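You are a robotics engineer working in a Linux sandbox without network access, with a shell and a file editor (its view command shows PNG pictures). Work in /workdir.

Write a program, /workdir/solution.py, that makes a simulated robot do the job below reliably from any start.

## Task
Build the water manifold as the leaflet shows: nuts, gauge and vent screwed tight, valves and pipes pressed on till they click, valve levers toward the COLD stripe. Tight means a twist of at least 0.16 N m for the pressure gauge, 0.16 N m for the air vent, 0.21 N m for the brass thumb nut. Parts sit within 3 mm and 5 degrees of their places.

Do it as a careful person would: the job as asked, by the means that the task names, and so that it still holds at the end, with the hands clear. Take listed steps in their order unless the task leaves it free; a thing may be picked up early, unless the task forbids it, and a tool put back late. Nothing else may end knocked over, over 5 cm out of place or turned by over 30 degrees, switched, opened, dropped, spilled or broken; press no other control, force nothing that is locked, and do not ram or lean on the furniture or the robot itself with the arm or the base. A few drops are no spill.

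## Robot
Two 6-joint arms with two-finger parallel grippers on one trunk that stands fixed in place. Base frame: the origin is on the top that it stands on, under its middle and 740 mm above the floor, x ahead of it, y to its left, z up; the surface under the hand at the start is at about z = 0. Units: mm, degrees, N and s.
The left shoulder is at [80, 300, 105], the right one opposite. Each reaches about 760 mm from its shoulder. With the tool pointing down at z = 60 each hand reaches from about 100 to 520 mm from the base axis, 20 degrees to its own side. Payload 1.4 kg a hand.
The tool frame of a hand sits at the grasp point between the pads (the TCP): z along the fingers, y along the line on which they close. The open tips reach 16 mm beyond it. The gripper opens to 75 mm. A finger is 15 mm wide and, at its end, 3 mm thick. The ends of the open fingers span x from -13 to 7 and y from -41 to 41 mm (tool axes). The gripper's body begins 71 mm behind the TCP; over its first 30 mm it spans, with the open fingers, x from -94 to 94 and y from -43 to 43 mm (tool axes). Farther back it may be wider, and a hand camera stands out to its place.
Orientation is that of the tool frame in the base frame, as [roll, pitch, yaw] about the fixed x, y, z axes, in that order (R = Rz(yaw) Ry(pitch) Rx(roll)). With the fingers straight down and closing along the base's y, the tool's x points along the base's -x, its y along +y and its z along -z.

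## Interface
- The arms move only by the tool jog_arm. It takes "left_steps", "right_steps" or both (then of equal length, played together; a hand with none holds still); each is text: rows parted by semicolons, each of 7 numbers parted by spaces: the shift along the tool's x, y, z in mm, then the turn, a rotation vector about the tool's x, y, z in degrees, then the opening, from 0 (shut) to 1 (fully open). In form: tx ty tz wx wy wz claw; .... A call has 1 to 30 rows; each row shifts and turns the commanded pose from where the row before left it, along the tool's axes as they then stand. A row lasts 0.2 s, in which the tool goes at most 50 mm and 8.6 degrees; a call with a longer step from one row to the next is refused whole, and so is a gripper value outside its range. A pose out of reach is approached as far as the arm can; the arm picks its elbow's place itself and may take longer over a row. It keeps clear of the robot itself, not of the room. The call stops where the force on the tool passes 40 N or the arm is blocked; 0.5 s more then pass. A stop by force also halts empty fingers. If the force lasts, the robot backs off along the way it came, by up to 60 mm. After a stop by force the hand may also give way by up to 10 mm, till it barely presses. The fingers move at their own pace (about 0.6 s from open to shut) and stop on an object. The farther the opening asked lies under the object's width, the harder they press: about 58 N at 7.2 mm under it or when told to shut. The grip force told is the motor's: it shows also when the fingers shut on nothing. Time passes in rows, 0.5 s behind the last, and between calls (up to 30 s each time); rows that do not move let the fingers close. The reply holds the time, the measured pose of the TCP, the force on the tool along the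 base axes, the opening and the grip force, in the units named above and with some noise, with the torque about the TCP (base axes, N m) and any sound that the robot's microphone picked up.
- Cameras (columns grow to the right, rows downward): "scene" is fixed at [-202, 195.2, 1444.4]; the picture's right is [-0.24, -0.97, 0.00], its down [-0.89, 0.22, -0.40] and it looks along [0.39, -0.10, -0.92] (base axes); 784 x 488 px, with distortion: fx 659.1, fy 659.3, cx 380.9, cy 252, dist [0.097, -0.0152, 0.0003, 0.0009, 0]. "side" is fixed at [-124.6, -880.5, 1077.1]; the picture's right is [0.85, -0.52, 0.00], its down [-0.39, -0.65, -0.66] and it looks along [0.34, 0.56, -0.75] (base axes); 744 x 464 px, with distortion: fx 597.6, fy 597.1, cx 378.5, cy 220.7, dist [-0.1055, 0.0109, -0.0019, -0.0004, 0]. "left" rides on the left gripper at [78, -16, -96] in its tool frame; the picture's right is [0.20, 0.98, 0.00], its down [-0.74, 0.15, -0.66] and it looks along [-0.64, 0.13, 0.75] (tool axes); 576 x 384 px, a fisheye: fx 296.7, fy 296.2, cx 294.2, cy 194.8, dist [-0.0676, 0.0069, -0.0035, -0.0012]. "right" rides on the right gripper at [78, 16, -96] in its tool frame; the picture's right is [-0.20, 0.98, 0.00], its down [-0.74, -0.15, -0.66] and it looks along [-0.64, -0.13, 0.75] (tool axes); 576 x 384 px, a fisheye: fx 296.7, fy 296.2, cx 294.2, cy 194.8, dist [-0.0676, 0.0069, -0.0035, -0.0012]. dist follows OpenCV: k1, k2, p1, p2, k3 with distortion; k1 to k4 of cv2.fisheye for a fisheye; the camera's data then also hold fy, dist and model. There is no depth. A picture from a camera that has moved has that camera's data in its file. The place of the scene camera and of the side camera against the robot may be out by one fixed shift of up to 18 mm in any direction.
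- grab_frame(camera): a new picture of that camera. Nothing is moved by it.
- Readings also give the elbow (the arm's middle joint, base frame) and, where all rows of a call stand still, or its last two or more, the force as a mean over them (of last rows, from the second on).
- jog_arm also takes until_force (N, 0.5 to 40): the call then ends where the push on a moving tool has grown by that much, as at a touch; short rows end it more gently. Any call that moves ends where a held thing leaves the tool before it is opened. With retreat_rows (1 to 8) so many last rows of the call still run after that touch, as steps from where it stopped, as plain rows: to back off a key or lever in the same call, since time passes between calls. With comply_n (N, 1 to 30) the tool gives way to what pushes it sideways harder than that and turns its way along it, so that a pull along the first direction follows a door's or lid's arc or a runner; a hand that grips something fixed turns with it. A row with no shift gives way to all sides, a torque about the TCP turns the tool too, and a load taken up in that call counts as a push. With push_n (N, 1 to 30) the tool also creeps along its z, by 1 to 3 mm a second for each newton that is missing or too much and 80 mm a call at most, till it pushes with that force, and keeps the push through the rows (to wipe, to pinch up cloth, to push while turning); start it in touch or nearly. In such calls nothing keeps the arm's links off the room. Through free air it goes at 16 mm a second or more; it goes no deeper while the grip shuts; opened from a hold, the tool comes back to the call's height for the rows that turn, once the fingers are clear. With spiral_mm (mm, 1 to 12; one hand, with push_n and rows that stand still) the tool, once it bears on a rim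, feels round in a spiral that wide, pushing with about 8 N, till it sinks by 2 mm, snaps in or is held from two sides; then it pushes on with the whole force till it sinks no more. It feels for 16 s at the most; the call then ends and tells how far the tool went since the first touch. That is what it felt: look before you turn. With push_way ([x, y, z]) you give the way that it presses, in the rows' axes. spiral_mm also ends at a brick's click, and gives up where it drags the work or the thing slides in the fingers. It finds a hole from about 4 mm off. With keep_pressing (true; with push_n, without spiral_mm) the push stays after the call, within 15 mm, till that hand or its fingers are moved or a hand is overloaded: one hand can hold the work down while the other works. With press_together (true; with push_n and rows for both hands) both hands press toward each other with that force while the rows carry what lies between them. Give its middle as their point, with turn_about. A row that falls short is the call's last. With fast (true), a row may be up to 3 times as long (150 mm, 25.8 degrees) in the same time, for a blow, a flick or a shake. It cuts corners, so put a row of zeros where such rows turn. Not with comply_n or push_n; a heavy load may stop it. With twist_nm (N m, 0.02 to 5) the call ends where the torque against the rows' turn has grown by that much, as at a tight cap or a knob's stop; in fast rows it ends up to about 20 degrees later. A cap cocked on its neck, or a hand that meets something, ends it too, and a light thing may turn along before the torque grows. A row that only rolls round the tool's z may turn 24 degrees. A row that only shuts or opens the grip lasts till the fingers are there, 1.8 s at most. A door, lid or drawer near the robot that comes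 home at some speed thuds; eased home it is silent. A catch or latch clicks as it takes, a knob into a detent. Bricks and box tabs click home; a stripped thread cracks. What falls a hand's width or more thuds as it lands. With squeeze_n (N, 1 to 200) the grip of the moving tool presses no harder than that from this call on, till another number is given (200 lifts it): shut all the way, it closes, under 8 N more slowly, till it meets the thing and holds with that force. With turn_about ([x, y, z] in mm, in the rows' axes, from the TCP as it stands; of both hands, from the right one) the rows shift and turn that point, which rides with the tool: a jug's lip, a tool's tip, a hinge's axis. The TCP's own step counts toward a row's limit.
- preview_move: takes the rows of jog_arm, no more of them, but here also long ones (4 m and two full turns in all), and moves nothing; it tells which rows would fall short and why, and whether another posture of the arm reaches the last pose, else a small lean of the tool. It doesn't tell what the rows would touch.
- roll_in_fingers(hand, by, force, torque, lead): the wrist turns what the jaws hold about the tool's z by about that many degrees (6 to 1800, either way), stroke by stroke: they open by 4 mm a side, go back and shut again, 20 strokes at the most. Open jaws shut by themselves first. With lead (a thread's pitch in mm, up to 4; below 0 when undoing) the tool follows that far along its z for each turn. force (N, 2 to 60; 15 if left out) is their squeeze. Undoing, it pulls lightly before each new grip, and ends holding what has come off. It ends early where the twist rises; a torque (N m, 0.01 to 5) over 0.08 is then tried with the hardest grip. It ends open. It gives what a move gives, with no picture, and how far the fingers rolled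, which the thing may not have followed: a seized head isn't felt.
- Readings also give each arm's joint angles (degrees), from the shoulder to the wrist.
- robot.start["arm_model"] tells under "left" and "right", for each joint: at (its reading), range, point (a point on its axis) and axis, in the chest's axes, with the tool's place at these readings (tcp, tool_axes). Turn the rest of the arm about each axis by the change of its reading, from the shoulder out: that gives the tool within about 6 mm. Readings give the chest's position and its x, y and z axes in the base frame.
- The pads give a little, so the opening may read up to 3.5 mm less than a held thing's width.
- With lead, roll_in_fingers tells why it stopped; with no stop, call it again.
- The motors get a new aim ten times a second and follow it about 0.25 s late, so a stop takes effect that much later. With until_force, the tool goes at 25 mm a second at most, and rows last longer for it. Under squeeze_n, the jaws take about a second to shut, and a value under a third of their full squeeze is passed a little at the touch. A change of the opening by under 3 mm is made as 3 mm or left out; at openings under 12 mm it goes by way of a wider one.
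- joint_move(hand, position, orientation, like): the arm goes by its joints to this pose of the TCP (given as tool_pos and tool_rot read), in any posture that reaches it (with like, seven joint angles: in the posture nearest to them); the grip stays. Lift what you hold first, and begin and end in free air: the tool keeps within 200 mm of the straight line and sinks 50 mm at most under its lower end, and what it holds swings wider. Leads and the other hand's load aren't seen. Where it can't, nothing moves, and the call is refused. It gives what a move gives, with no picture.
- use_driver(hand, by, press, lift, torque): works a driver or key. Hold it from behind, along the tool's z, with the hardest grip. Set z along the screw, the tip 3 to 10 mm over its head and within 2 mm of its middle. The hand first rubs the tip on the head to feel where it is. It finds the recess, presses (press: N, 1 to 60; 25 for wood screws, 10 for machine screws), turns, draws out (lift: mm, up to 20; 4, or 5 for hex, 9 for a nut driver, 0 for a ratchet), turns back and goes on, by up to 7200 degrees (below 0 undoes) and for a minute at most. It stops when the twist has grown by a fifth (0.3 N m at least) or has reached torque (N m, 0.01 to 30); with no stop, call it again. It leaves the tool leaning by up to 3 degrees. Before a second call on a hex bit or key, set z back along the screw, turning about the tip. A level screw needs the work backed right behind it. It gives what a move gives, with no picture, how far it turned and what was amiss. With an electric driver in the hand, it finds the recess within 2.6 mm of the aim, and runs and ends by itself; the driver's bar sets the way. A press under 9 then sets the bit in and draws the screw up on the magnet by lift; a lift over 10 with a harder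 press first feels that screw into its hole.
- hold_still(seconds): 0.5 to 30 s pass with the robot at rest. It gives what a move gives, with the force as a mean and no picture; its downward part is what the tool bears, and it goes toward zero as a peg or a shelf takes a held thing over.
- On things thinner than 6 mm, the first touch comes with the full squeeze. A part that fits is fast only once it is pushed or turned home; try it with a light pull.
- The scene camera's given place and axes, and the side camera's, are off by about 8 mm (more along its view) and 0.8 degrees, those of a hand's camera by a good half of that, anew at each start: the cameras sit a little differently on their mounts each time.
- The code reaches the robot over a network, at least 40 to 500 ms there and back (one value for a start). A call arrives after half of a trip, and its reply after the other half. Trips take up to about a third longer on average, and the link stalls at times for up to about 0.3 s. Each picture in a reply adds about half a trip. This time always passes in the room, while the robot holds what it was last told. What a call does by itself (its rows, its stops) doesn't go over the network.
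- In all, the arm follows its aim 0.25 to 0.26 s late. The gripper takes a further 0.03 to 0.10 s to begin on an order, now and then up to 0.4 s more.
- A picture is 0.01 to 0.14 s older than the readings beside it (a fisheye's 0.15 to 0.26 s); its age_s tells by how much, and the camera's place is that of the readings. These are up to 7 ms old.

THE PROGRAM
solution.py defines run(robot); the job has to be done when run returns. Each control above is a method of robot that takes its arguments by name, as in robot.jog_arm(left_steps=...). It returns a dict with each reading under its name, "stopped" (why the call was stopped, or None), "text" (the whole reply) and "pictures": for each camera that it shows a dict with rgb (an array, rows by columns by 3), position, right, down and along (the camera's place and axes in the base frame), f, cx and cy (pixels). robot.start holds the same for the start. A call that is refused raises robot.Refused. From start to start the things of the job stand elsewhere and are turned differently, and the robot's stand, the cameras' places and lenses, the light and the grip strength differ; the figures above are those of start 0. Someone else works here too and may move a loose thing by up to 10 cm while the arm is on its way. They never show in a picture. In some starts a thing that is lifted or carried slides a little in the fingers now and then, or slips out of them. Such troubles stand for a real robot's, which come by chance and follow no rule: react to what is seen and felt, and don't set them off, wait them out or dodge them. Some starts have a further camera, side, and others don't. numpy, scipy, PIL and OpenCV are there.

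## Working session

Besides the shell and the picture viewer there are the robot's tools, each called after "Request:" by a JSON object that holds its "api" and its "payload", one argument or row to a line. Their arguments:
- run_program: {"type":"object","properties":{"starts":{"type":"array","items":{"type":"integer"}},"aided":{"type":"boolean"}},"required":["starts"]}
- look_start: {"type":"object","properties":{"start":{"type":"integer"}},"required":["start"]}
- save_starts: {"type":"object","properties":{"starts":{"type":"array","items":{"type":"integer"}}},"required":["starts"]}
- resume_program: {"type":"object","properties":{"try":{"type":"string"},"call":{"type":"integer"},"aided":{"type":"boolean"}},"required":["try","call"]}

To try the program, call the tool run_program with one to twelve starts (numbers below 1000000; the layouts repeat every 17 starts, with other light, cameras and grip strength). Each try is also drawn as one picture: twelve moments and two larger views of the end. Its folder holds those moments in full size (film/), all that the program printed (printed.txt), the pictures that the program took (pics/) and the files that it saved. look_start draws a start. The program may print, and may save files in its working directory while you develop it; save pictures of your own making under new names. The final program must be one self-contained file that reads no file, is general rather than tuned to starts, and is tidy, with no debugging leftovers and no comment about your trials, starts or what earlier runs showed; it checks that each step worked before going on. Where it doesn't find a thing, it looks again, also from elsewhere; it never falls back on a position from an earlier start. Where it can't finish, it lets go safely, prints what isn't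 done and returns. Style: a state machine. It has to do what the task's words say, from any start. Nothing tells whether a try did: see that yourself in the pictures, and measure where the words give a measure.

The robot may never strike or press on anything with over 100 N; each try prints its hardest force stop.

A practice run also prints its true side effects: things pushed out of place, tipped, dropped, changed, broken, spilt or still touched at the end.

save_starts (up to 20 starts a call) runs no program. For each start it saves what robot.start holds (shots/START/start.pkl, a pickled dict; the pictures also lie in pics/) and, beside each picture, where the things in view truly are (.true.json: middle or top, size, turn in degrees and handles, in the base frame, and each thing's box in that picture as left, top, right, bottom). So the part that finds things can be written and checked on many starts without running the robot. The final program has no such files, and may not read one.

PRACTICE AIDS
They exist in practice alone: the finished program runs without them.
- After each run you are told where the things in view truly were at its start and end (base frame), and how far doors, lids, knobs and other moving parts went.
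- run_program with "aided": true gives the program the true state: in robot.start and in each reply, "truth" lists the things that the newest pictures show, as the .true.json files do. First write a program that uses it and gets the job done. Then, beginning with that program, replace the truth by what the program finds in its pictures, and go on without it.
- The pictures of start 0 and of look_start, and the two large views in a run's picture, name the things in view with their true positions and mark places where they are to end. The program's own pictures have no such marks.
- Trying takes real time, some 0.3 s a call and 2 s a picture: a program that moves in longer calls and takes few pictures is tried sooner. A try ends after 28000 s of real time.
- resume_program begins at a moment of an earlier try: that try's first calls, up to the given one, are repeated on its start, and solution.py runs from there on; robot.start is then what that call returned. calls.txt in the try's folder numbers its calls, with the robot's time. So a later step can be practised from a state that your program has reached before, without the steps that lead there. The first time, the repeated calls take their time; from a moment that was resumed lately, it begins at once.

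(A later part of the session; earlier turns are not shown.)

Request:
{"api": "run_program", "payload": {
  "starts": [300,301,302,303,304,305,306,307,308,309,310,311],
  "aided": true
}}

```text
start 300: the program ran to its end; ended at 1168 s after 616 calls; force stops 0; side effects: none; picture: runs/020_start300/film.png
truly, at the start (base frame, mm): manifold backplate middle [353.0, 177.0, 34.0], turned -16.0 degrees; red banded manifold bar middle [454.0, 351.0, 27.0], turned 2.0 degrees; blue banded manifold bar middle [448.0, 415.0, 27.0], turned 3.0 degrees; clamp bar middle [292.0, 579.0, 6.0], turned 108.0 degrees; clamp bar middle [580.0, 515.0, 6.0], turned -26.0 degrees; brass thumb nut middle [616.0, 480.0, 7.0], turned -6.0 degrees; brass thumb nut middle [465.0, 548.0, 7.0], turned -178.0 degrees; pressure gauge middle [496.0, -66.0, 18.0], turned -90.0 degrees; air vent middle [510.0, -232.0, 16.0], turned 78.0 degrees; red shutoff valve middle [173.0, -141.0, 11.0], turned 93.0 degrees; red shutoff valve middle [538.0, -317.0, 11.0], turned 130.0 degrees; red shutoff valve middle [250.0, -223.0, 11.0], turned 64.0 degrees; blue shutoff valve middle [269.0, -35.0, 11.0], turned 57.0 degrees; blue shutoff valve middle [389.0, -52.0, 11.0], turned -112.0 degrees; blue shutoff valve middle [267.0, -146.0, 11.0], turned 147.0 degrees; red pipe tail middle [439.0, -145.0, 48.0], turned -90.0 degrees
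truly, at the end (base frame, mm): manifold backplate middle [353.0, 177.0, 34.0], turned -16.0 degrees; red banded manifold bar middle [372.0, 210.0, 41.0], turned -16.0 degrees; blue banded manifold bar middle [352.0, 137.0, 41.0], turned -16.0 degrees; clamp bar middle [292.0, 579.0, 6.0], turned 108.0 degrees; clamp bar middle [580.0, 515.0, 6.0], turned -26.0 degrees; brass thumb nut middle [616.0, 480.0, 7.0], turned -6.0 degrees; brass thumb nut middle [465.0, 548.0, 7.0], turned -178.0 degrees; pressure gauge middle [496.0, -66.0, 18.0], turned -90.0 degrees; air vent middle [510.0, -232.0, 16.0], turned 78.0 degrees; red shutoff valve middle [327.0, 149.0, 89.0], turned -25.0 degrees; red shutoff valve middle [213.0, -78.0, 11.0], turned 60.0 degrees; red shutoff valve middle [281.0, 230.0, 76.0], turned -16.0 degrees; blue shutoff valve middle [306.0, 234.0, 70.0], turned -26.0 degrees; blue shutoff valve middle [261.0, 157.0, 76.0], turned -16.0 degrees; blue shutoff valve middle [306.0, 198.0, 23.0], turned -106.0 degrees; red pipe tail middle [439.0, -145.0, 48.0], turned -90.0 degrees

start 301: the program ran to its end; ended at 956 s after 408 calls; force stops 0; side effects: none; picture: runs/020_start301/film.png
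truly, at the start (base frame, mm): manifold backplate middle [327.0, 31.0, 34.0], turned -88.0 degrees; red banded manifold bar middle [381.0, 252.0, 27.0], turned 1.0 degrees; blue banded manifold bar middle [395.0, 307.0, 27.0], turned -2.0 degrees; clamp bar middle [212.0, 417.0, 6.0], turned 22.0 degrees; clamp bar middle [531.0, 446.0, 20.0], turned 105.0 degrees; brass thumb nut middle [430.0, 404.0, 7.0], turned -91.0 degrees; brass thumb nut middle [538.0, 452.0, 7.0], turned -101.0 degrees; pressure gauge middle [491.0, -90.0, 18.0], turned -105.0 degrees; air vent middle [520.0, -199.0, 15.0], turned 68.0 degrees; red shutoff valve middle [178.0, -11.0, 11.0], turned 59.0 degrees; red shutoff valve middle [320.0, -335.0, 11.0], turned -65.0 degrees; red shutoff valve middle [605.0, -278.0, 11.0], turned 47.0 degrees; blue shutoff valve middle [449.0, -556.0, 11.0], turned 73.0 degrees; blue shutoff valve middle [203.0, -387.0, 11.0], turned 176.0 degrees; blue shutoff valve middle [157.0, -315.0, 11.0], turned 57.0 degrees; red pipe tail middle [439.0, -245.0, 48.0], turned -90.0 degrees
truly, at the end (base frame, mm): manifold backplate middle [327.0, 31.0, 34.0], turned -88.0 degrees; red banded manifold bar middle [364.0, 23.0, 41.0], turned -88.0 degrees; blue banded manifold bar middle [289.0, 20.0, 41.0], turned -88.0 degrees; clamp bar middle [212.0, 417.0, 6.0], turned 22.0 degrees; clamp bar middle [531.0, 446.0, 20.0], turned 105.0 degrees; brass thumb nut middle [430.0, 404.0, 7.0], turned -91.0 degrees; brass thumb nut middle [538.0, 452.0, 7.0], turned -101.0 degrees; pressure gauge middle [328.0, -26.0, 24.0], turned -99.0 degrees; air vent middle [211.0, -119.0, 28.0], turned -29.0 degrees; red shutoff valve middle [178.0, -11.0, 11.0], turned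 59.0 degrees; red shutoff valve middle [320.0, -335.0, 11.0], turned -65.0 degrees; red shutoff valve middle [605.0, -278.0, 11.0], turned 47.0 degrees; blue shutoff valve middle [449.0, -556.0, 11.0], turned 73.0 degrees; blue shutoff valve middle [203.0, -387.0, 11.0], turned 176.0 degrees; blue shutoff valve middle [157.0, -315.0, 11.0], turned 57.0 degrees; red pipe tail middle [439.0, -245.0, 48.0], turned -90.0 degrees

start 302: the program ran to its end; ended at 1173 s after 580 calls; force stops 0; side effects: none; picture: runs/020_start302/film.png
truly, at the start (base frame, mm): manifold backplate middle [235.0, 14.0, 34.0], turned -52.0 degrees; red banded manifold bar middle [427.0, 252.0, 27.0], turned -3.0 degrees; blue banded manifold bar middle [427.0, 318.0, 27.0], turned -2.0 degrees; clamp bar middle [440.0, 472.0, 6.0], turned -108.0 degrees; clamp bar middle [311.0, 501.0, 15.0], turned -40.0 degrees; brass thumb nut middle [579.0, 417.0, 7.0], turned -70.0 degrees; brass thumb nut middle [461.0, 184.0, 7.0], turned 148.0 degrees; pressure gauge middle [193.0, -268.0, 18.0], turned -92.0 degrees; air vent middle [569.0, -257.0, 15.0], turned 75.0 degrees; red shutoff valve middle [259.0, -336.0, 11.0], turned -82.0 degrees; red shutoff valve middle [592.0, -510.0, 11.0], turned -65.0 degrees; red shutoff valve middle [458.0, -98.0, 11.0], turned 177.0 degrees; blue shutoff valve middle [490.0, 36.0, 11.0], turned 115.0 degrees; blue shutoff valve middle [213.0, -455.0, 11.0], turned -53.0 degrees; blue shutoff valve middle [278.0, -219.0, 11.0], turned -65.0 degrees; red pipe tail middle [399.0, -227.0, 48.0], turned -80.0 degrees
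truly, at the end (base frame, mm): manifold backplate middle [235.0, 14.0, 34.0], turned -52.0 degrees; red banded manifold bar middle [270.0, 31.0, 41.0], turned -52.0 degrees; blue banded manifold bar middle [210.0, -16.0, 41.0], turned -52.0 degrees; clamp bar middle [309.0, 231.0, 6.0], turned -29.0 degrees; clamp bar middle [182.0, 127.0, 53.0], turned 158.0 degrees; brass thumb nut middle [579.0, 417.0, 7.0], turned -70.0 degrees; brass thumb nut middle [388.0, 197.0, 7.0], turned -74.0 degrees; pressure gauge middle [193.0, -268.0, 18.0], turned -92.0 degrees; air vent middle [569.0, -257.0, 15.0], turned 75.0 degrees; red shutoff valve middle [242.0, 56.0, 76.0], turned -52.0 degrees; red shutoff valve middle [592.0, -510.0, 11.0], turned -65.0 degrees; red shutoff valve middle [458.0, -98.0, 11.0], turned 177.0 degrees; blue shutoff valve middle [490.0, 36.0, 11.0], turned 115.0 degrees; blue shutoff valve middle [424.0, 231.0, 11.0], turned -129.0 degrees; blue shutoff valve middle [242.0, 1.0, 19.0], turned -158.0 degrees; red pipe tail middle [399.0, -227.0, 48.0], turned -80.0 degrees

start 303: the program ran to its end; ended at 1130 s after 591 calls; force stops 0; side effects: none; picture: runs/020_start303/film.png
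truly, at the start (base frame, mm): manifold backplate middle [298.0, -16.0, 34.0], turned 2.0 degrees; red banded manifold bar middle [327.0, 134.0, 27.0], turned 172.0 degrees; blue banded manifold bar middle [385.0, 212.0, 27.0], turned 0.0 degrees; clamp bar middle [272.0, 404.0, 6.0], turned 48.0 degrees; clamp bar middle [478.0, 384.0, 18.0], turned 109.0 degrees; brass thumb nut middle [678.0, 146.0, 7.0], turned 107.0 degrees; brass thumb nut middle [453.0, 377.0, 7.0], turned -4.0 degrees; pressure gauge middle [510.0, -458.0, 18.0], turned 108.0 degrees; air vent middle [470.0, -600.0, 15.0], turned -118.0 degrees; red shutoff valve middle [210.0, -314.0, 11.0], turned 25.0 degrees; red shutoff valve middle [229.0, -625.0, 11.0], turned -155.0 degrees; red shutoff valve middle [626.0, -496.0, 11.0], turned -150.0 degrees; blue shutoff valve middle [74.0, -486.0, 11.0], turned 99.0 degrees; blue shutoff valve middle [200.0, -203.0, 11.0], turned -37.0 degrees; blue shutoff valve middle [135.0, -361.0, 11.0], turned 175.0 degrees; red pipe tail middle [373.0, -242.0, 48.0], turned -81.0 degrees
truly, at the end (base frame, mm): manifold backplate middle [298.0, -16.0, 34.0], turned 2.0 degrees; red banded manifold bar middle [305.0, 22.0, 41.0], turned 2.0 degrees; blue banded manifold bar middle [309.0, -54.0, 41.0], turned 2.0 degrees; clamp bar middle [272.0, 404.0, 6.0], turned 48.0 degrees; clamp bar middle [478.0, 384.0, 18.0], turned 109.0 degrees; brass thumb nut middle [678.0, 146.0, 7.0], turned 107.0 degrees; brass thumb nut middle [453.0, 377.0, 7.0], turned -4.0 degrees; pressure gauge middle [510.0, -458.0, 18.0], turned 108.0 degrees; air vent middle [470.0, -600.0, 15.0], turned -118.0 degrees; red shutoff valve middle [354.0, 126.0, 11.0], turned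 -168.0 degrees; red shutoff valve middle [324.0, 18.0, 77.0], turned 2.0 degrees; red shutoff valve middle [626.0, -496.0, 11.0], turned -150.0 degrees; blue shutoff valve middle [272.0, -61.0, 76.0], turned 1.0 degrees; blue shutoff valve middle [396.0, -176.0, 18.0], turned -70.0 degrees; blue shutoff valve middle [241.0, -17.0, 39.0], turned 17.0 degrees; red pipe tail middle [373.0, -242.0, 48.0], turned -81.0 degrees

start 304: the program ran to its end; ended at 1183 s after 663 calls; force stops 0; side effects: none; picture: runs/020_start304/film.png
truly, at the start (base frame, mm): manifold backplate middle [325.0, 50.0, 34.0], turned -90.0 degrees; red banded manifold bar middle [344.0, 280.0, 27.0], turned 0.0 degrees; blue banded manifold bar middle [337.0, 334.0, 27.0], turned 2.0 degrees; clamp bar middle [569.0, 451.0, 6.0], turned -124.0 degrees; clamp bar middle [271.0, 561.0, 6.0], turned 108.0 degrees; brass thumb nut middle [459.0, 210.0, 7.0], turned -53.0 degrees; brass thumb nut middle [455.0, 132.0, 7.0], turned 22.0 degrees; pressure gauge middle [294.0, -351.0, 18.0], turned -26.0 degrees; air vent middle [512.0, -345.0, 19.0], turned 22.0 degrees; red shutoff valve middle [498.0, -57.0, 11.0], turned 6.0 degrees; red shutoff valve middle [117.0, -122.0, 11.0], turned -115.0 degrees; red shutoff valve middle [580.0, -225.0, 11.0], turned 156.0 degrees; blue shutoff valve middle [184.0, -22.0, 11.0], turned 91.0 degrees; blue shutoff valve middle [214.0, -282.0, 11.0], turned 175.0 degrees; blue shutoff valve middle [237.0, -167.0, 11.0], turned -178.0 degrees; red pipe tail middle [444.0, -179.0, 48.0], turned -88.0 degrees
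truly, at the end (base frame, mm): manifold backplate middle [325.0, 50.0, 34.0], turned -90.0 degrees; red banded manifold bar middle [363.0, 40.0, 41.0], turned -90.0 degrees; blue banded manifold bar middle [287.0, 41.0, 41.0], turned -90.0 degrees; clamp bar middle [569.0, 451.0, 6.0], turned -124.0 degrees; clamp bar middle [271.0, 561.0, 6.0], turned 108.0 degrees; brass thumb nut middle [459.0, 210.0, 7.0], turned -53.0 degrees; brass thumb nut middle [455.0, 132.0, 7.0], turned 22.0 degrees; pressure gauge middle [294.0, -351.0, 18.0], turned -26.0 degrees; air vent middle [512.0, -345.0, 19.0], turned 22.0 degrees; red shutoff valve middle [356.0, 77.0, 76.0], turned -90.0 degrees; red shutoff valve middle [357.0, 133.0, 76.0], turned -90.0 degrees; red shutoff valve middle [580.0, -225.0, 11.0], turned 156.0 degrees; blue shutoff valve middle [417.0, 380.0, 28.0], turned 123.0 degrees; blue shutoff valve middle [281.0, 134.0, 76.0], turned -89.0 degrees; blue shutoff valve middle [391.0, 274.0, 11.0], turned -31.0 degrees; red pipe tail middle [444.0, -179.0, 48.0], turned -88.0 degrees

start 305: the program ran to its end; ended at 1156 s after 613 calls; force stops 0; side effects: none; picture: runs/020_start305/film.png
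truly, at the start (base frame, mm): manifold backplate middle [298.0, 33.0, 34.0], turned -92.0 degrees; red banded manifold bar middle [399.0, 235.0, 27.0], turned 0.0 degrees; blue banded manifold bar middle [303.0, 313.0, 27.0], turned -178.0 degrees; clamp bar middle [466.0, 470.0, 6.0], turned 18.0 degrees; clamp bar middle [308.0, 508.0, 6.0], turned -132.0 degrees; brass thumb nut middle [581.0, 419.0, 7.0], turned 15.0 degrees; brass thumb nut middle [318.0, 558.0, 7.0], turned -62.0 degrees; pressure gauge middle [564.0, -458.0, 26.0], turned -91.0 degrees; air vent middle [388.0, -228.0, 15.0], turned -46.0 degrees; red shutoff valve middle [267.0, -410.0, 11.0], turned -178.0 degrees; red shutoff valve middle [448.0, -31.0, 11.0], turned -162.0 degrees; red shutoff valve middle [167.0, -400.0, 11.0], turned 73.0 degrees; blue shutoff valve middle [305.0, -252.0, 11.0], turned -165.0 degrees; blue shutoff valve middle [504.0, -166.0, 11.0], turned 65.0 degrees; blue shutoff valve middle [119.0, 13.0, 11.0], turned 144.0 degrees; red pipe tail middle [481.0, -269.0, 48.0], turned -76.0 degrees
truly, at the end (base frame, mm): manifold backplate middle [298.0, 33.0, 34.0], turned -92.0 degrees; red banded manifold bar middle [335.0, 24.0, 41.0], turned -92.0 degrees; blue banded manifold bar middle [260.0, 26.0, 41.0], turned -92.0 degrees; clamp bar middle [466.0, 470.0, 6.0], turned 18.0 degrees; clamp bar middle [308.0, 508.0, 6.0], turned -132.0 degrees; brass thumb nut middle [581.0, 419.0, 7.0], turned 15.0 degrees; brass thumb nut middle [318.0, 558.0, 7.0], turned -62.0 degrees; pressure gauge middle [351.0, -338.0, 18.0], turned -157.0 degrees; air vent middle [231.0, -289.0, 15.0], turned 56.0 degrees; red shutoff valve middle [267.0, -410.0, 11.0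], turned -178.0 degrees; red shutoff valve middle [448.0, -31.0, 11.0], turned -162.0 degrees; red shutoff valve middle [262.0, 243.0, 11.0], turned -84.0 degrees; blue shutoff valve middle [492.0, 163.0, 28.0], turned -123.0 degrees; blue shutoff valve middle [505.0, -165.0, 11.0], turned 64.0 degrees; blue shutoff valve middle [258.0, 119.0, 76.0], turned -93.0 degrees; red pipe tail middle [481.0, -269.0, 48.0], turned -76.0 degrees

start 306: the program ran to its end; ended at 1179 s after 600 calls; force stops 0; side effects: none; picture: runs/020_start306/film.png
truly, at the start (base frame, mm): manifold backplate middle [319.0, 36.0, 34.0], turned -92.0 degrees; red banded manifold bar middle [351.0, 292.0, 27.0], turned 1.0 degrees; blue banded manifold bar middle [465.0, 353.0, 27.0], turned -3.0 degrees; clamp bar middle [350.0, 573.0, 10.0], turned -142.0 degrees; clamp bar middle [462.0, 120.0, 6.0], turned -22.0 degrees; brass thumb nut middle [609.0, 419.0, 7.0], turned -86.0 degrees; brass thumb nut middle [497.0, 91.0, 7.0], turned 31.0 degrees; pressure gauge middle [318.0, -234.0, 18.0], turned -51.0 degrees; air vent middle [337.0, -370.0, 15.0], turned 118.0 degrees; red shutoff valve middle [484.0, 1.0, 11.0], turned 99.0 degrees; red shutoff valve middle [498.0, -78.0, 11.0], turned 36.0 degrees; red shutoff valve middle [543.0, -433.0, 11.0], turned 8.0 degrees; blue shutoff valve middle [246.0, -237.0, 11.0], turned 174.0 degrees; blue shutoff valve middle [137.0, -49.0, 11.0], turned -108.0 degrees; blue shutoff valve middle [254.0, -477.0, 11.0], turned 13.0 degrees; red pipe tail middle [439.0, -195.0, 48.0], turned -90.0 degrees
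truly, at the end (base frame, mm): manifold backplate middle [319.0, 36.0, 34.0], turned -92.0 degrees; red banded manifold bar middle [356.0, 26.0, 41.0], turned -92.0 degrees; blue banded manifold bar middle [280.0, 28.0, 41.0], turned -92.0 degrees; clamp bar middle [510.0, 227.0, 6.0], turned -65.0 degrees; clamp bar middle [469.0, 95.0, 6.0], turned -17.0 degrees; brass thumb nut middle [609.0, 419.0, 7.0], turned -86.0 degrees; brass thumb nut middle [268.0, 375.0, 7.0], turned 68.0 degrees; pressure gauge middle [318.0, -234.0, 18.0], turned -51.0 degrees; air vent middle [337.0, -370.0, 15.0], turned 118.0 degrees; red shutoff valve middle [484.0, 1.0, 11.0], turned 99.0 degrees; red shutoff valve middle [351.0, 63.0, 76.0], turned -91.0 degrees; red shutoff valve middle [543.0, -433.0, 11.0], turned 8.0 degrees; blue shutoff valve middle [314.0, 80.0, 17.0], turned -2.0 degrees; blue shutoff valve middle [437.0, 277.0, 11.0], turned -1.0 degrees; blue shutoff valve middle [250.0, 305.0, 28.0], turned -147.0 degrees; red pipe tail middle [439.0, -195.0, 48.0], turned -90.0 degrees

start 307: the program ran to its end; ended at 1177 s after 607 calls; force stops 0; side effects: none; picture: runs/020_start307/film.png
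truly, at the start (base frame, mm): manifold backplate middle [301.0, 95.0, 34.0], turned -89.0 degrees; red banded manifold bar middle [435.0, 344.0, 27.0], turned -1.0 degrees; blue banded manifold bar middle [462.0, 414.0, 27.0], turned 0.0 degrees; clamp bar middle [422.0, 560.0, 17.0], turned 136.0 degrees; clamp bar middle [481.0, 234.0, 6.0], turned 163.0 degrees; brass thumb nut middle [301.0, 599.0, 7.0], turned -146.0 degrees; brass thumb nut middle [653.0, 512.0, 7.0], turned 95.0 degrees; pressure gauge middle [191.0, -301.0, 18.0], turned 116.0 degrees; air vent middle [485.0, -205.0, 23.0], turned 152.0 degrees; red shutoff valve middle [205.0, -146.0, 11.0], turned -115.0 degrees; red shutoff valve middle [138.0, 111.0, 11.0], turned 69.0 degrees; red shutoff valve middle [578.0, -236.0, 11.0], turned -101.0 degrees; blue shutoff valve middle [471.0, 63.0, 11.0], turned -53.0 degrees; blue shutoff valve middle [478.0, -73.0, 11.0], turned -90.0 degrees; blue shutoff valve middle [504.0, -4.0, 11.0], turned 95.0 degrees; red pipe tail middle [439.0, -145.0, 48.0], turned -90.0 degrees
truly, at the end (base frame, mm): manifold backplate middle [301.0, 95.0, 34.0], turned -89.0 degrees; red banded manifold bar middle [338.0, 86.0, 41.0], turned -89.0 degrees; blue banded manifold bar middle [263.0, 85.0, 41.0], turned -89.0 degrees; clamp bar middle [418.0, 570.0, 11.0], turned 124.0 degrees; clamp bar middle [481.0, 234.0, 6.0], turned 163.0 degrees; brass thumb nut middle [301.0, 599.0, 7.0], turned -146.0 degrees; brass thumb nut middle [653.0, 512.0, 7.0], turned 95.0 degrees; pressure gauge middle [191.0, -301.0, 18.0], turned 116.0 degrees; air vent middle [486.0, -205.0, 23.0], turned 144.0 degrees; red shutoff valve middle [333.0, 66.0, 76.0], turned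 -90.0 degrees; red shutoff valve middle [400.0, 379.0, 28.0], turned 92.0 degrees; red shutoff valve middle [578.0, -236.0, 11.0], turned -101.0 degrees; blue shutoff valve middle [234.0, 501.0, 11.0], turned 58.0 degrees; blue shutoff valve middle [256.0, 122.0, 76.0], turned -88.0 degrees; blue shutoff valve middle [288.0, 370.0, 28.0], turned 1.0 degrees; red pipe tail middle [438.0, -145.0, 48.0], turned -90.0 degrees

start 308: the program ran to its end; ended at 1163 s after 615 calls; force stops 0; side effects: none; picture: runs/020_start308/film.png
truly, at the start (base frame, mm): manifold backplate middle [325.0, 50.0, 34.0], turned -90.0 degrees; red banded manifold bar middle [423.0, 296.0, 27.0], turned 0.0 degrees; blue banded manifold bar middle [445.0, 362.0, 27.0], turned -3.0 degrees; clamp bar middle [289.0, 609.0, 18.0], turned 88.0 degrees; clamp bar middle [173.0, 212.0, 6.0], turned -37.0 degrees; brass thumb nut middle [265.0, 616.0, 7.0], turned -153.0 degrees; brass thumb nut middle [466.0, 453.0, 7.0], turned -94.0 degrees; pressure gauge middle [260.0, -171.0, 18.0], turned -128.0 degrees; air vent middle [511.0, -207.0, 17.0], turned -11.0 degrees; red shutoff valve middle [131.0, 41.0, 11.0], turned -1.0 degrees; red shutoff valve middle [453.0, 73.0, 11.0], turned -141.0 degrees; red shutoff valve middle [306.0, -302.0, 11.0], turned 119.0 degrees; blue shutoff valve middle [505.0, -90.0, 11.0], turned -131.0 degrees; blue shutoff valve middle [331.0, -448.0, 11.0], turned 23.0 degrees; blue shutoff valve middle [152.0, -291.0, 11.0], turned 126.0 degrees; red pipe tail middle [439.0, -195.0, 48.0], turned -90.0 degrees
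truly, at the end (base frame, mm): manifold backplate middle [325.0, 50.0, 34.0], turned -90.0 degrees; red banded manifold bar middle [362.0, 40.0, 41.0], turned -90.0 degrees; blue banded manifold bar middle [287.0, 40.0, 41.0], turned -90.0 degrees; clamp bar middle [289.0, 609.0, 18.0], turned 88.0 degrees; clamp bar middle [173.0, 212.0, 6.0], turned -37.0 degrees; brass thumb nut middle [265.0, 616.0, 7.0], turned -153.0 degrees; brass thumb nut middle [466.0, 453.0, 7.0], turned -94.0 degrees; pressure gauge middle [260.0, -171.0, 18.0], turned -128.0 degrees; air vent middle [511.0, -207.0, 17.0], turned -12.0 degrees; red shutoff valve middle [437.0, 250.0, 11.0], turned -132.0 degrees; red shutoff valve middle [453.0, 72.0, 11.0], turned -141.0 degrees; red shutoff valve middle [356.0, 133.0, 76.0], turned -90.0 degrees; blue shutoff valve middle [254.0, -278.0, 11.0], turned 28.0 degrees; blue shutoff valve middle [467.0, 101.0, 17.0], turned -140.0 degrees; blue shutoff valve middle [140.0, -312.0, 11.0], turned 161.0 degrees; red pipe tail middle [439.0, -195.0, 48.0], turned -90.0 degrees

start 309: the program ran to its end; ended at 1156 s after 626 calls; force stops 0; side effects: none; picture: runs/020_start309/film.png
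truly, at the start (base frame, mm): manifold backplate middle [320.0, -328.0, 34.0], turned 179.0 degrees; red banded manifold bar middle [196.0, -129.0, 27.0], turned 167.0 degrees; blue banded manifold bar middle [311.0, -22.0, 27.0], turned 6.0 degrees; clamp bar middle [402.0, 208.0, 16.0], turned -102.0 degrees; clamp bar middle [519.0, 133.0, 6.0], turned 157.0 degrees; brass thumb nut middle [218.0, 91.0, 7.0], turned -115.0 degrees; brass thumb nut middle [367.0, 225.0, 7.0], turned 18.0 degrees; pressure gauge middle [462.0, -632.0, 26.0], turned -174.0 degrees; air vent middle [371.0, -466.0, 15.0], turned -74.0 degrees; red shutoff valve middle [415.0, -813.0, 11.0], turned 123.0 degrees; red shutoff valve middle [215.0, -478.0, 11.0], turned -24.0 degrees; red shutoff valve middle [560.0, -777.0, 11.0], turned -41.0 degrees; blue shutoff valve middle [188.0, -772.0, 11.0], turned -172.0 degrees; blue shutoff valve middle [173.0, -648.0, 11.0], turned -114.0 degrees; blue shutoff valve middle [601.0, -537.0, 11.0], turned 84.0 degrees; red pipe tail middle [418.0, -543.0, 48.0], turned -91.0 degrees
truly, at the end (base frame, mm): manifold backplate middle [320.0, -328.0, 34.0], turned 179.0 degrees; red banded manifold bar middle [310.0, -365.0, 41.0], turned 179.0 degrees; blue banded manifold bar middle [313.0, -290.0, 41.0], turned 179.0 degrees; clamp bar middle [402.0, 208.0, 16.0], turned -102.0 degrees; clamp bar middle [519.0, 133.0, 6.0], turned 157.0 degrees; brass thumb nut middle [218.0, 91.0, 7.0], turned -115.0 degrees; brass thumb nut middle [367.0, 225.0, 7.0], turned 18.0 degrees; pressure gauge middle [252.0, -178.0, 18.0], turned 135.0 degrees; air vent middle [168.0, -556.0, 28.0], turned -98.0 degrees; red shutoff valve middle [343.0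, -782.0, 11.0], turned 119.0 degrees; red shutoff valve middle [441.0, -477.0, 19.0], turned -141.0 degrees; red shutoff valve middle [560.0, -777.0, 11.0], turned -41.0 degrees; blue shutoff valve middle [406.0, -286.0, 76.0], turned 179.0 degrees; blue shutoff valve middle [379.0, -174.0, 28.0], turned -127.0 degrees; blue shutoff valve middle [601.0, -537.0, 11.0], turned 84.0 degrees; red pipe tail middle [418.0, -541.0, 48.0], turned -92.0 degrees

start 310: the program ran to its end; ended at 1173 s after 606 calls; force stops 0; side effects: none; picture: runs/020_start310/film.png
truly, at the start (base frame, mm): manifold backplate middle [330.0, 104.0, 34.0], turned -89.0 degrees; red banded manifold bar middle [338.0, 350.0, 27.0], turned -9.0 degrees; blue banded manifold bar middle [580.0, 478.0, 27.0], turned 20.0 degrees; clamp bar middle [159.0, 475.0, 6.0], turned -155.0 degrees; clamp bar middle [293.0, 613.0, 6.0], turned -70.0 degrees; brass thumb nut middle [526.0, 241.0, 7.0], turned 172.0 degrees; brass thumb nut middle [470.0, 249.0, 7.0], turned -98.0 degrees; pressure gauge middle [164.0, -387.0, 18.0], turned -160.0 degrees; air vent middle [393.0, -399.0, 15.0], turned 96.0 degrees; red shutoff valve middle [518.0, 149.0, 11.0], turned -33.0 degrees; red shutoff valve middle [104.0, 37.0, 11.0], turned 101.0 degrees; red shutoff valve middle [512.0, 48.0, 11.0], turned 33.0 degrees; blue shutoff valve middle [225.0, -147.0, 11.0], turned 99.0 degrees; blue shutoff valve middle [143.0, -199.0, 11.0], turned 117.0 degrees; blue shutoff valve middle [170.0, -275.0, 11.0], turned 62.0 degrees; red pipe tail middle [439.0, -145.0, 48.0], turned -90.0 degrees
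truly, at the end (base frame, mm): manifold backplate middle [331.0, 104.0, 34.0], turned -89.0 degrees; red banded manifold bar middle [368.0, 95.0, 41.0], turned -89.0 degrees; blue banded manifold bar middle [293.0, 94.0, 41.0], turned -89.0 degrees; clamp bar middle [170.0, 480.0, 6.0], turned -153.0 degrees; clamp bar middle [390.0, 457.0, 6.0], turned 0.0 degrees; brass thumb nut middle [309.0, 377.0, 7.0], turned 29.0 degrees; brass thumb nut middle [429.0, 240.0, 13.0], turned -104.0 degrees; pressure gauge middle [164.0, -387.0, 18.0], turned -160.0 degrees; air vent middle [393.0, -399.0, 15.0], turned 96.0 degrees; red shutoff valve middle [497.0, 480.0, 11.0], turned 1.0 degrees; red shutoff valve middle [361.0, 132.0, 76.0], turned -89.0 degrees; red shutoff valve middle [512.0, 48.0, 11.0], turned 33.0 degrees; blue shutoff valve middle [287.0, 131.0, 76.0], turned -89.0 degrees; blue shutoff valve middle [462.0, 160.0, 11.0], turned 41.0 degrees; blue shutoff valve middle [234.0, 5.0, 11.0], turned -3.0 degrees; red pipe tail middle [439.0, -145.0, 48.0], turned -90.0 degrees

start 311: the program ran to its end; ended at 1157 s after 534 calls; force stops 0; side effects: none; picture: runs/020_start311/film.png
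truly, at the start (base frame, mm): manifold backplate middle [380.0, 117.0, 34.0], turned -66.0 degrees; red banded manifold bar middle [357.0, 349.0, 27.0], turned -1.0 degrees; blue banded manifold bar middle [399.0, 405.0, 27.0], turned 0.0 degrees; clamp bar middle [547.0, 468.0, 6.0], turned -65.0 degrees; clamp bar middle [102.0, 528.0, 6.0], turned -178.0 degrees; brass thumb nut middle [393.0, 588.0, 7.0], turned 146.0 degrees; brass thumb nut middle [209.0, 298.0, 7.0], turned -93.0 degrees; pressure gauge middle [552.0, -159.0, 18.0], turned -39.0 degrees; air vent middle [513.0, -289.0, 15.0], turned 38.0 degrees; red shutoff valve middle [629.0, -230.0, 11.0], turned -20.0 degrees; red shutoff valve middle [396.0, -402.0, 11.0], turned 81.0 degrees; red shutoff valve middle [312.0, -396.0, 11.0], turned 36.0 degrees; blue shutoff valve middle [319.0, -116.0, 11.0], turned -122.0 degrees; blue shutoff valve middle [285.0, -294.0, 11.0], turned -120.0 degrees; blue shutoff valve middle [282.0, -195.0, 11.0], turned 136.0 degrees; red pipe tail middle [439.0, -145.0, 48.0], turned -90.0 degrees
truly, at the end (base frame, mm): manifold backplate middle [380.0, 117.0, 34.0], turned -66.0 degrees; red banded manifold bar middle [418.0, 124.0, 41.0], turned -66.0 degrees; blue banded manifold bar middle [350.0, 94.0, 41.0], turned -66.0 degrees; clamp bar middle [547.0, 468.0, 6.0], turned -65.0 degrees; clamp bar middle [102.0, 528.0, 6.0], turned -178.0 degrees; brass thumb nut middle [393.0, 588.0, 7.0], turned 146.0 degrees; brass thumb nut middle [209.0, 298.0, 7.0], turned -93.0 degrees; pressure gauge middle [552.0, -159.0, 18.0], turned -39.0 degrees; air vent middle [513.0, -289.0, 15.0], turned 38.0 degrees; red shutoff valve middle [629.0, -230.0,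 11.0], turned -20.0 degrees; red shutoff valve middle [367.0, 141.0, 17.0], turned -159.0 degrees; red shutoff valve middle [420.0, 104.0, 76.0], turned -66.0 degrees; blue shutoff valve middle [257.0, 133.0, 18.0], turned 162.0 degrees; blue shutoff valve middle [272.0, 91.0, 19.0], turned -94.0 degrees; blue shutoff valve middle [329.0, 125.0, 76.0], turned -66.0 degrees; red pipe tail middle [439.0, -145.0, 48.0], turned -90.0 degrees
```

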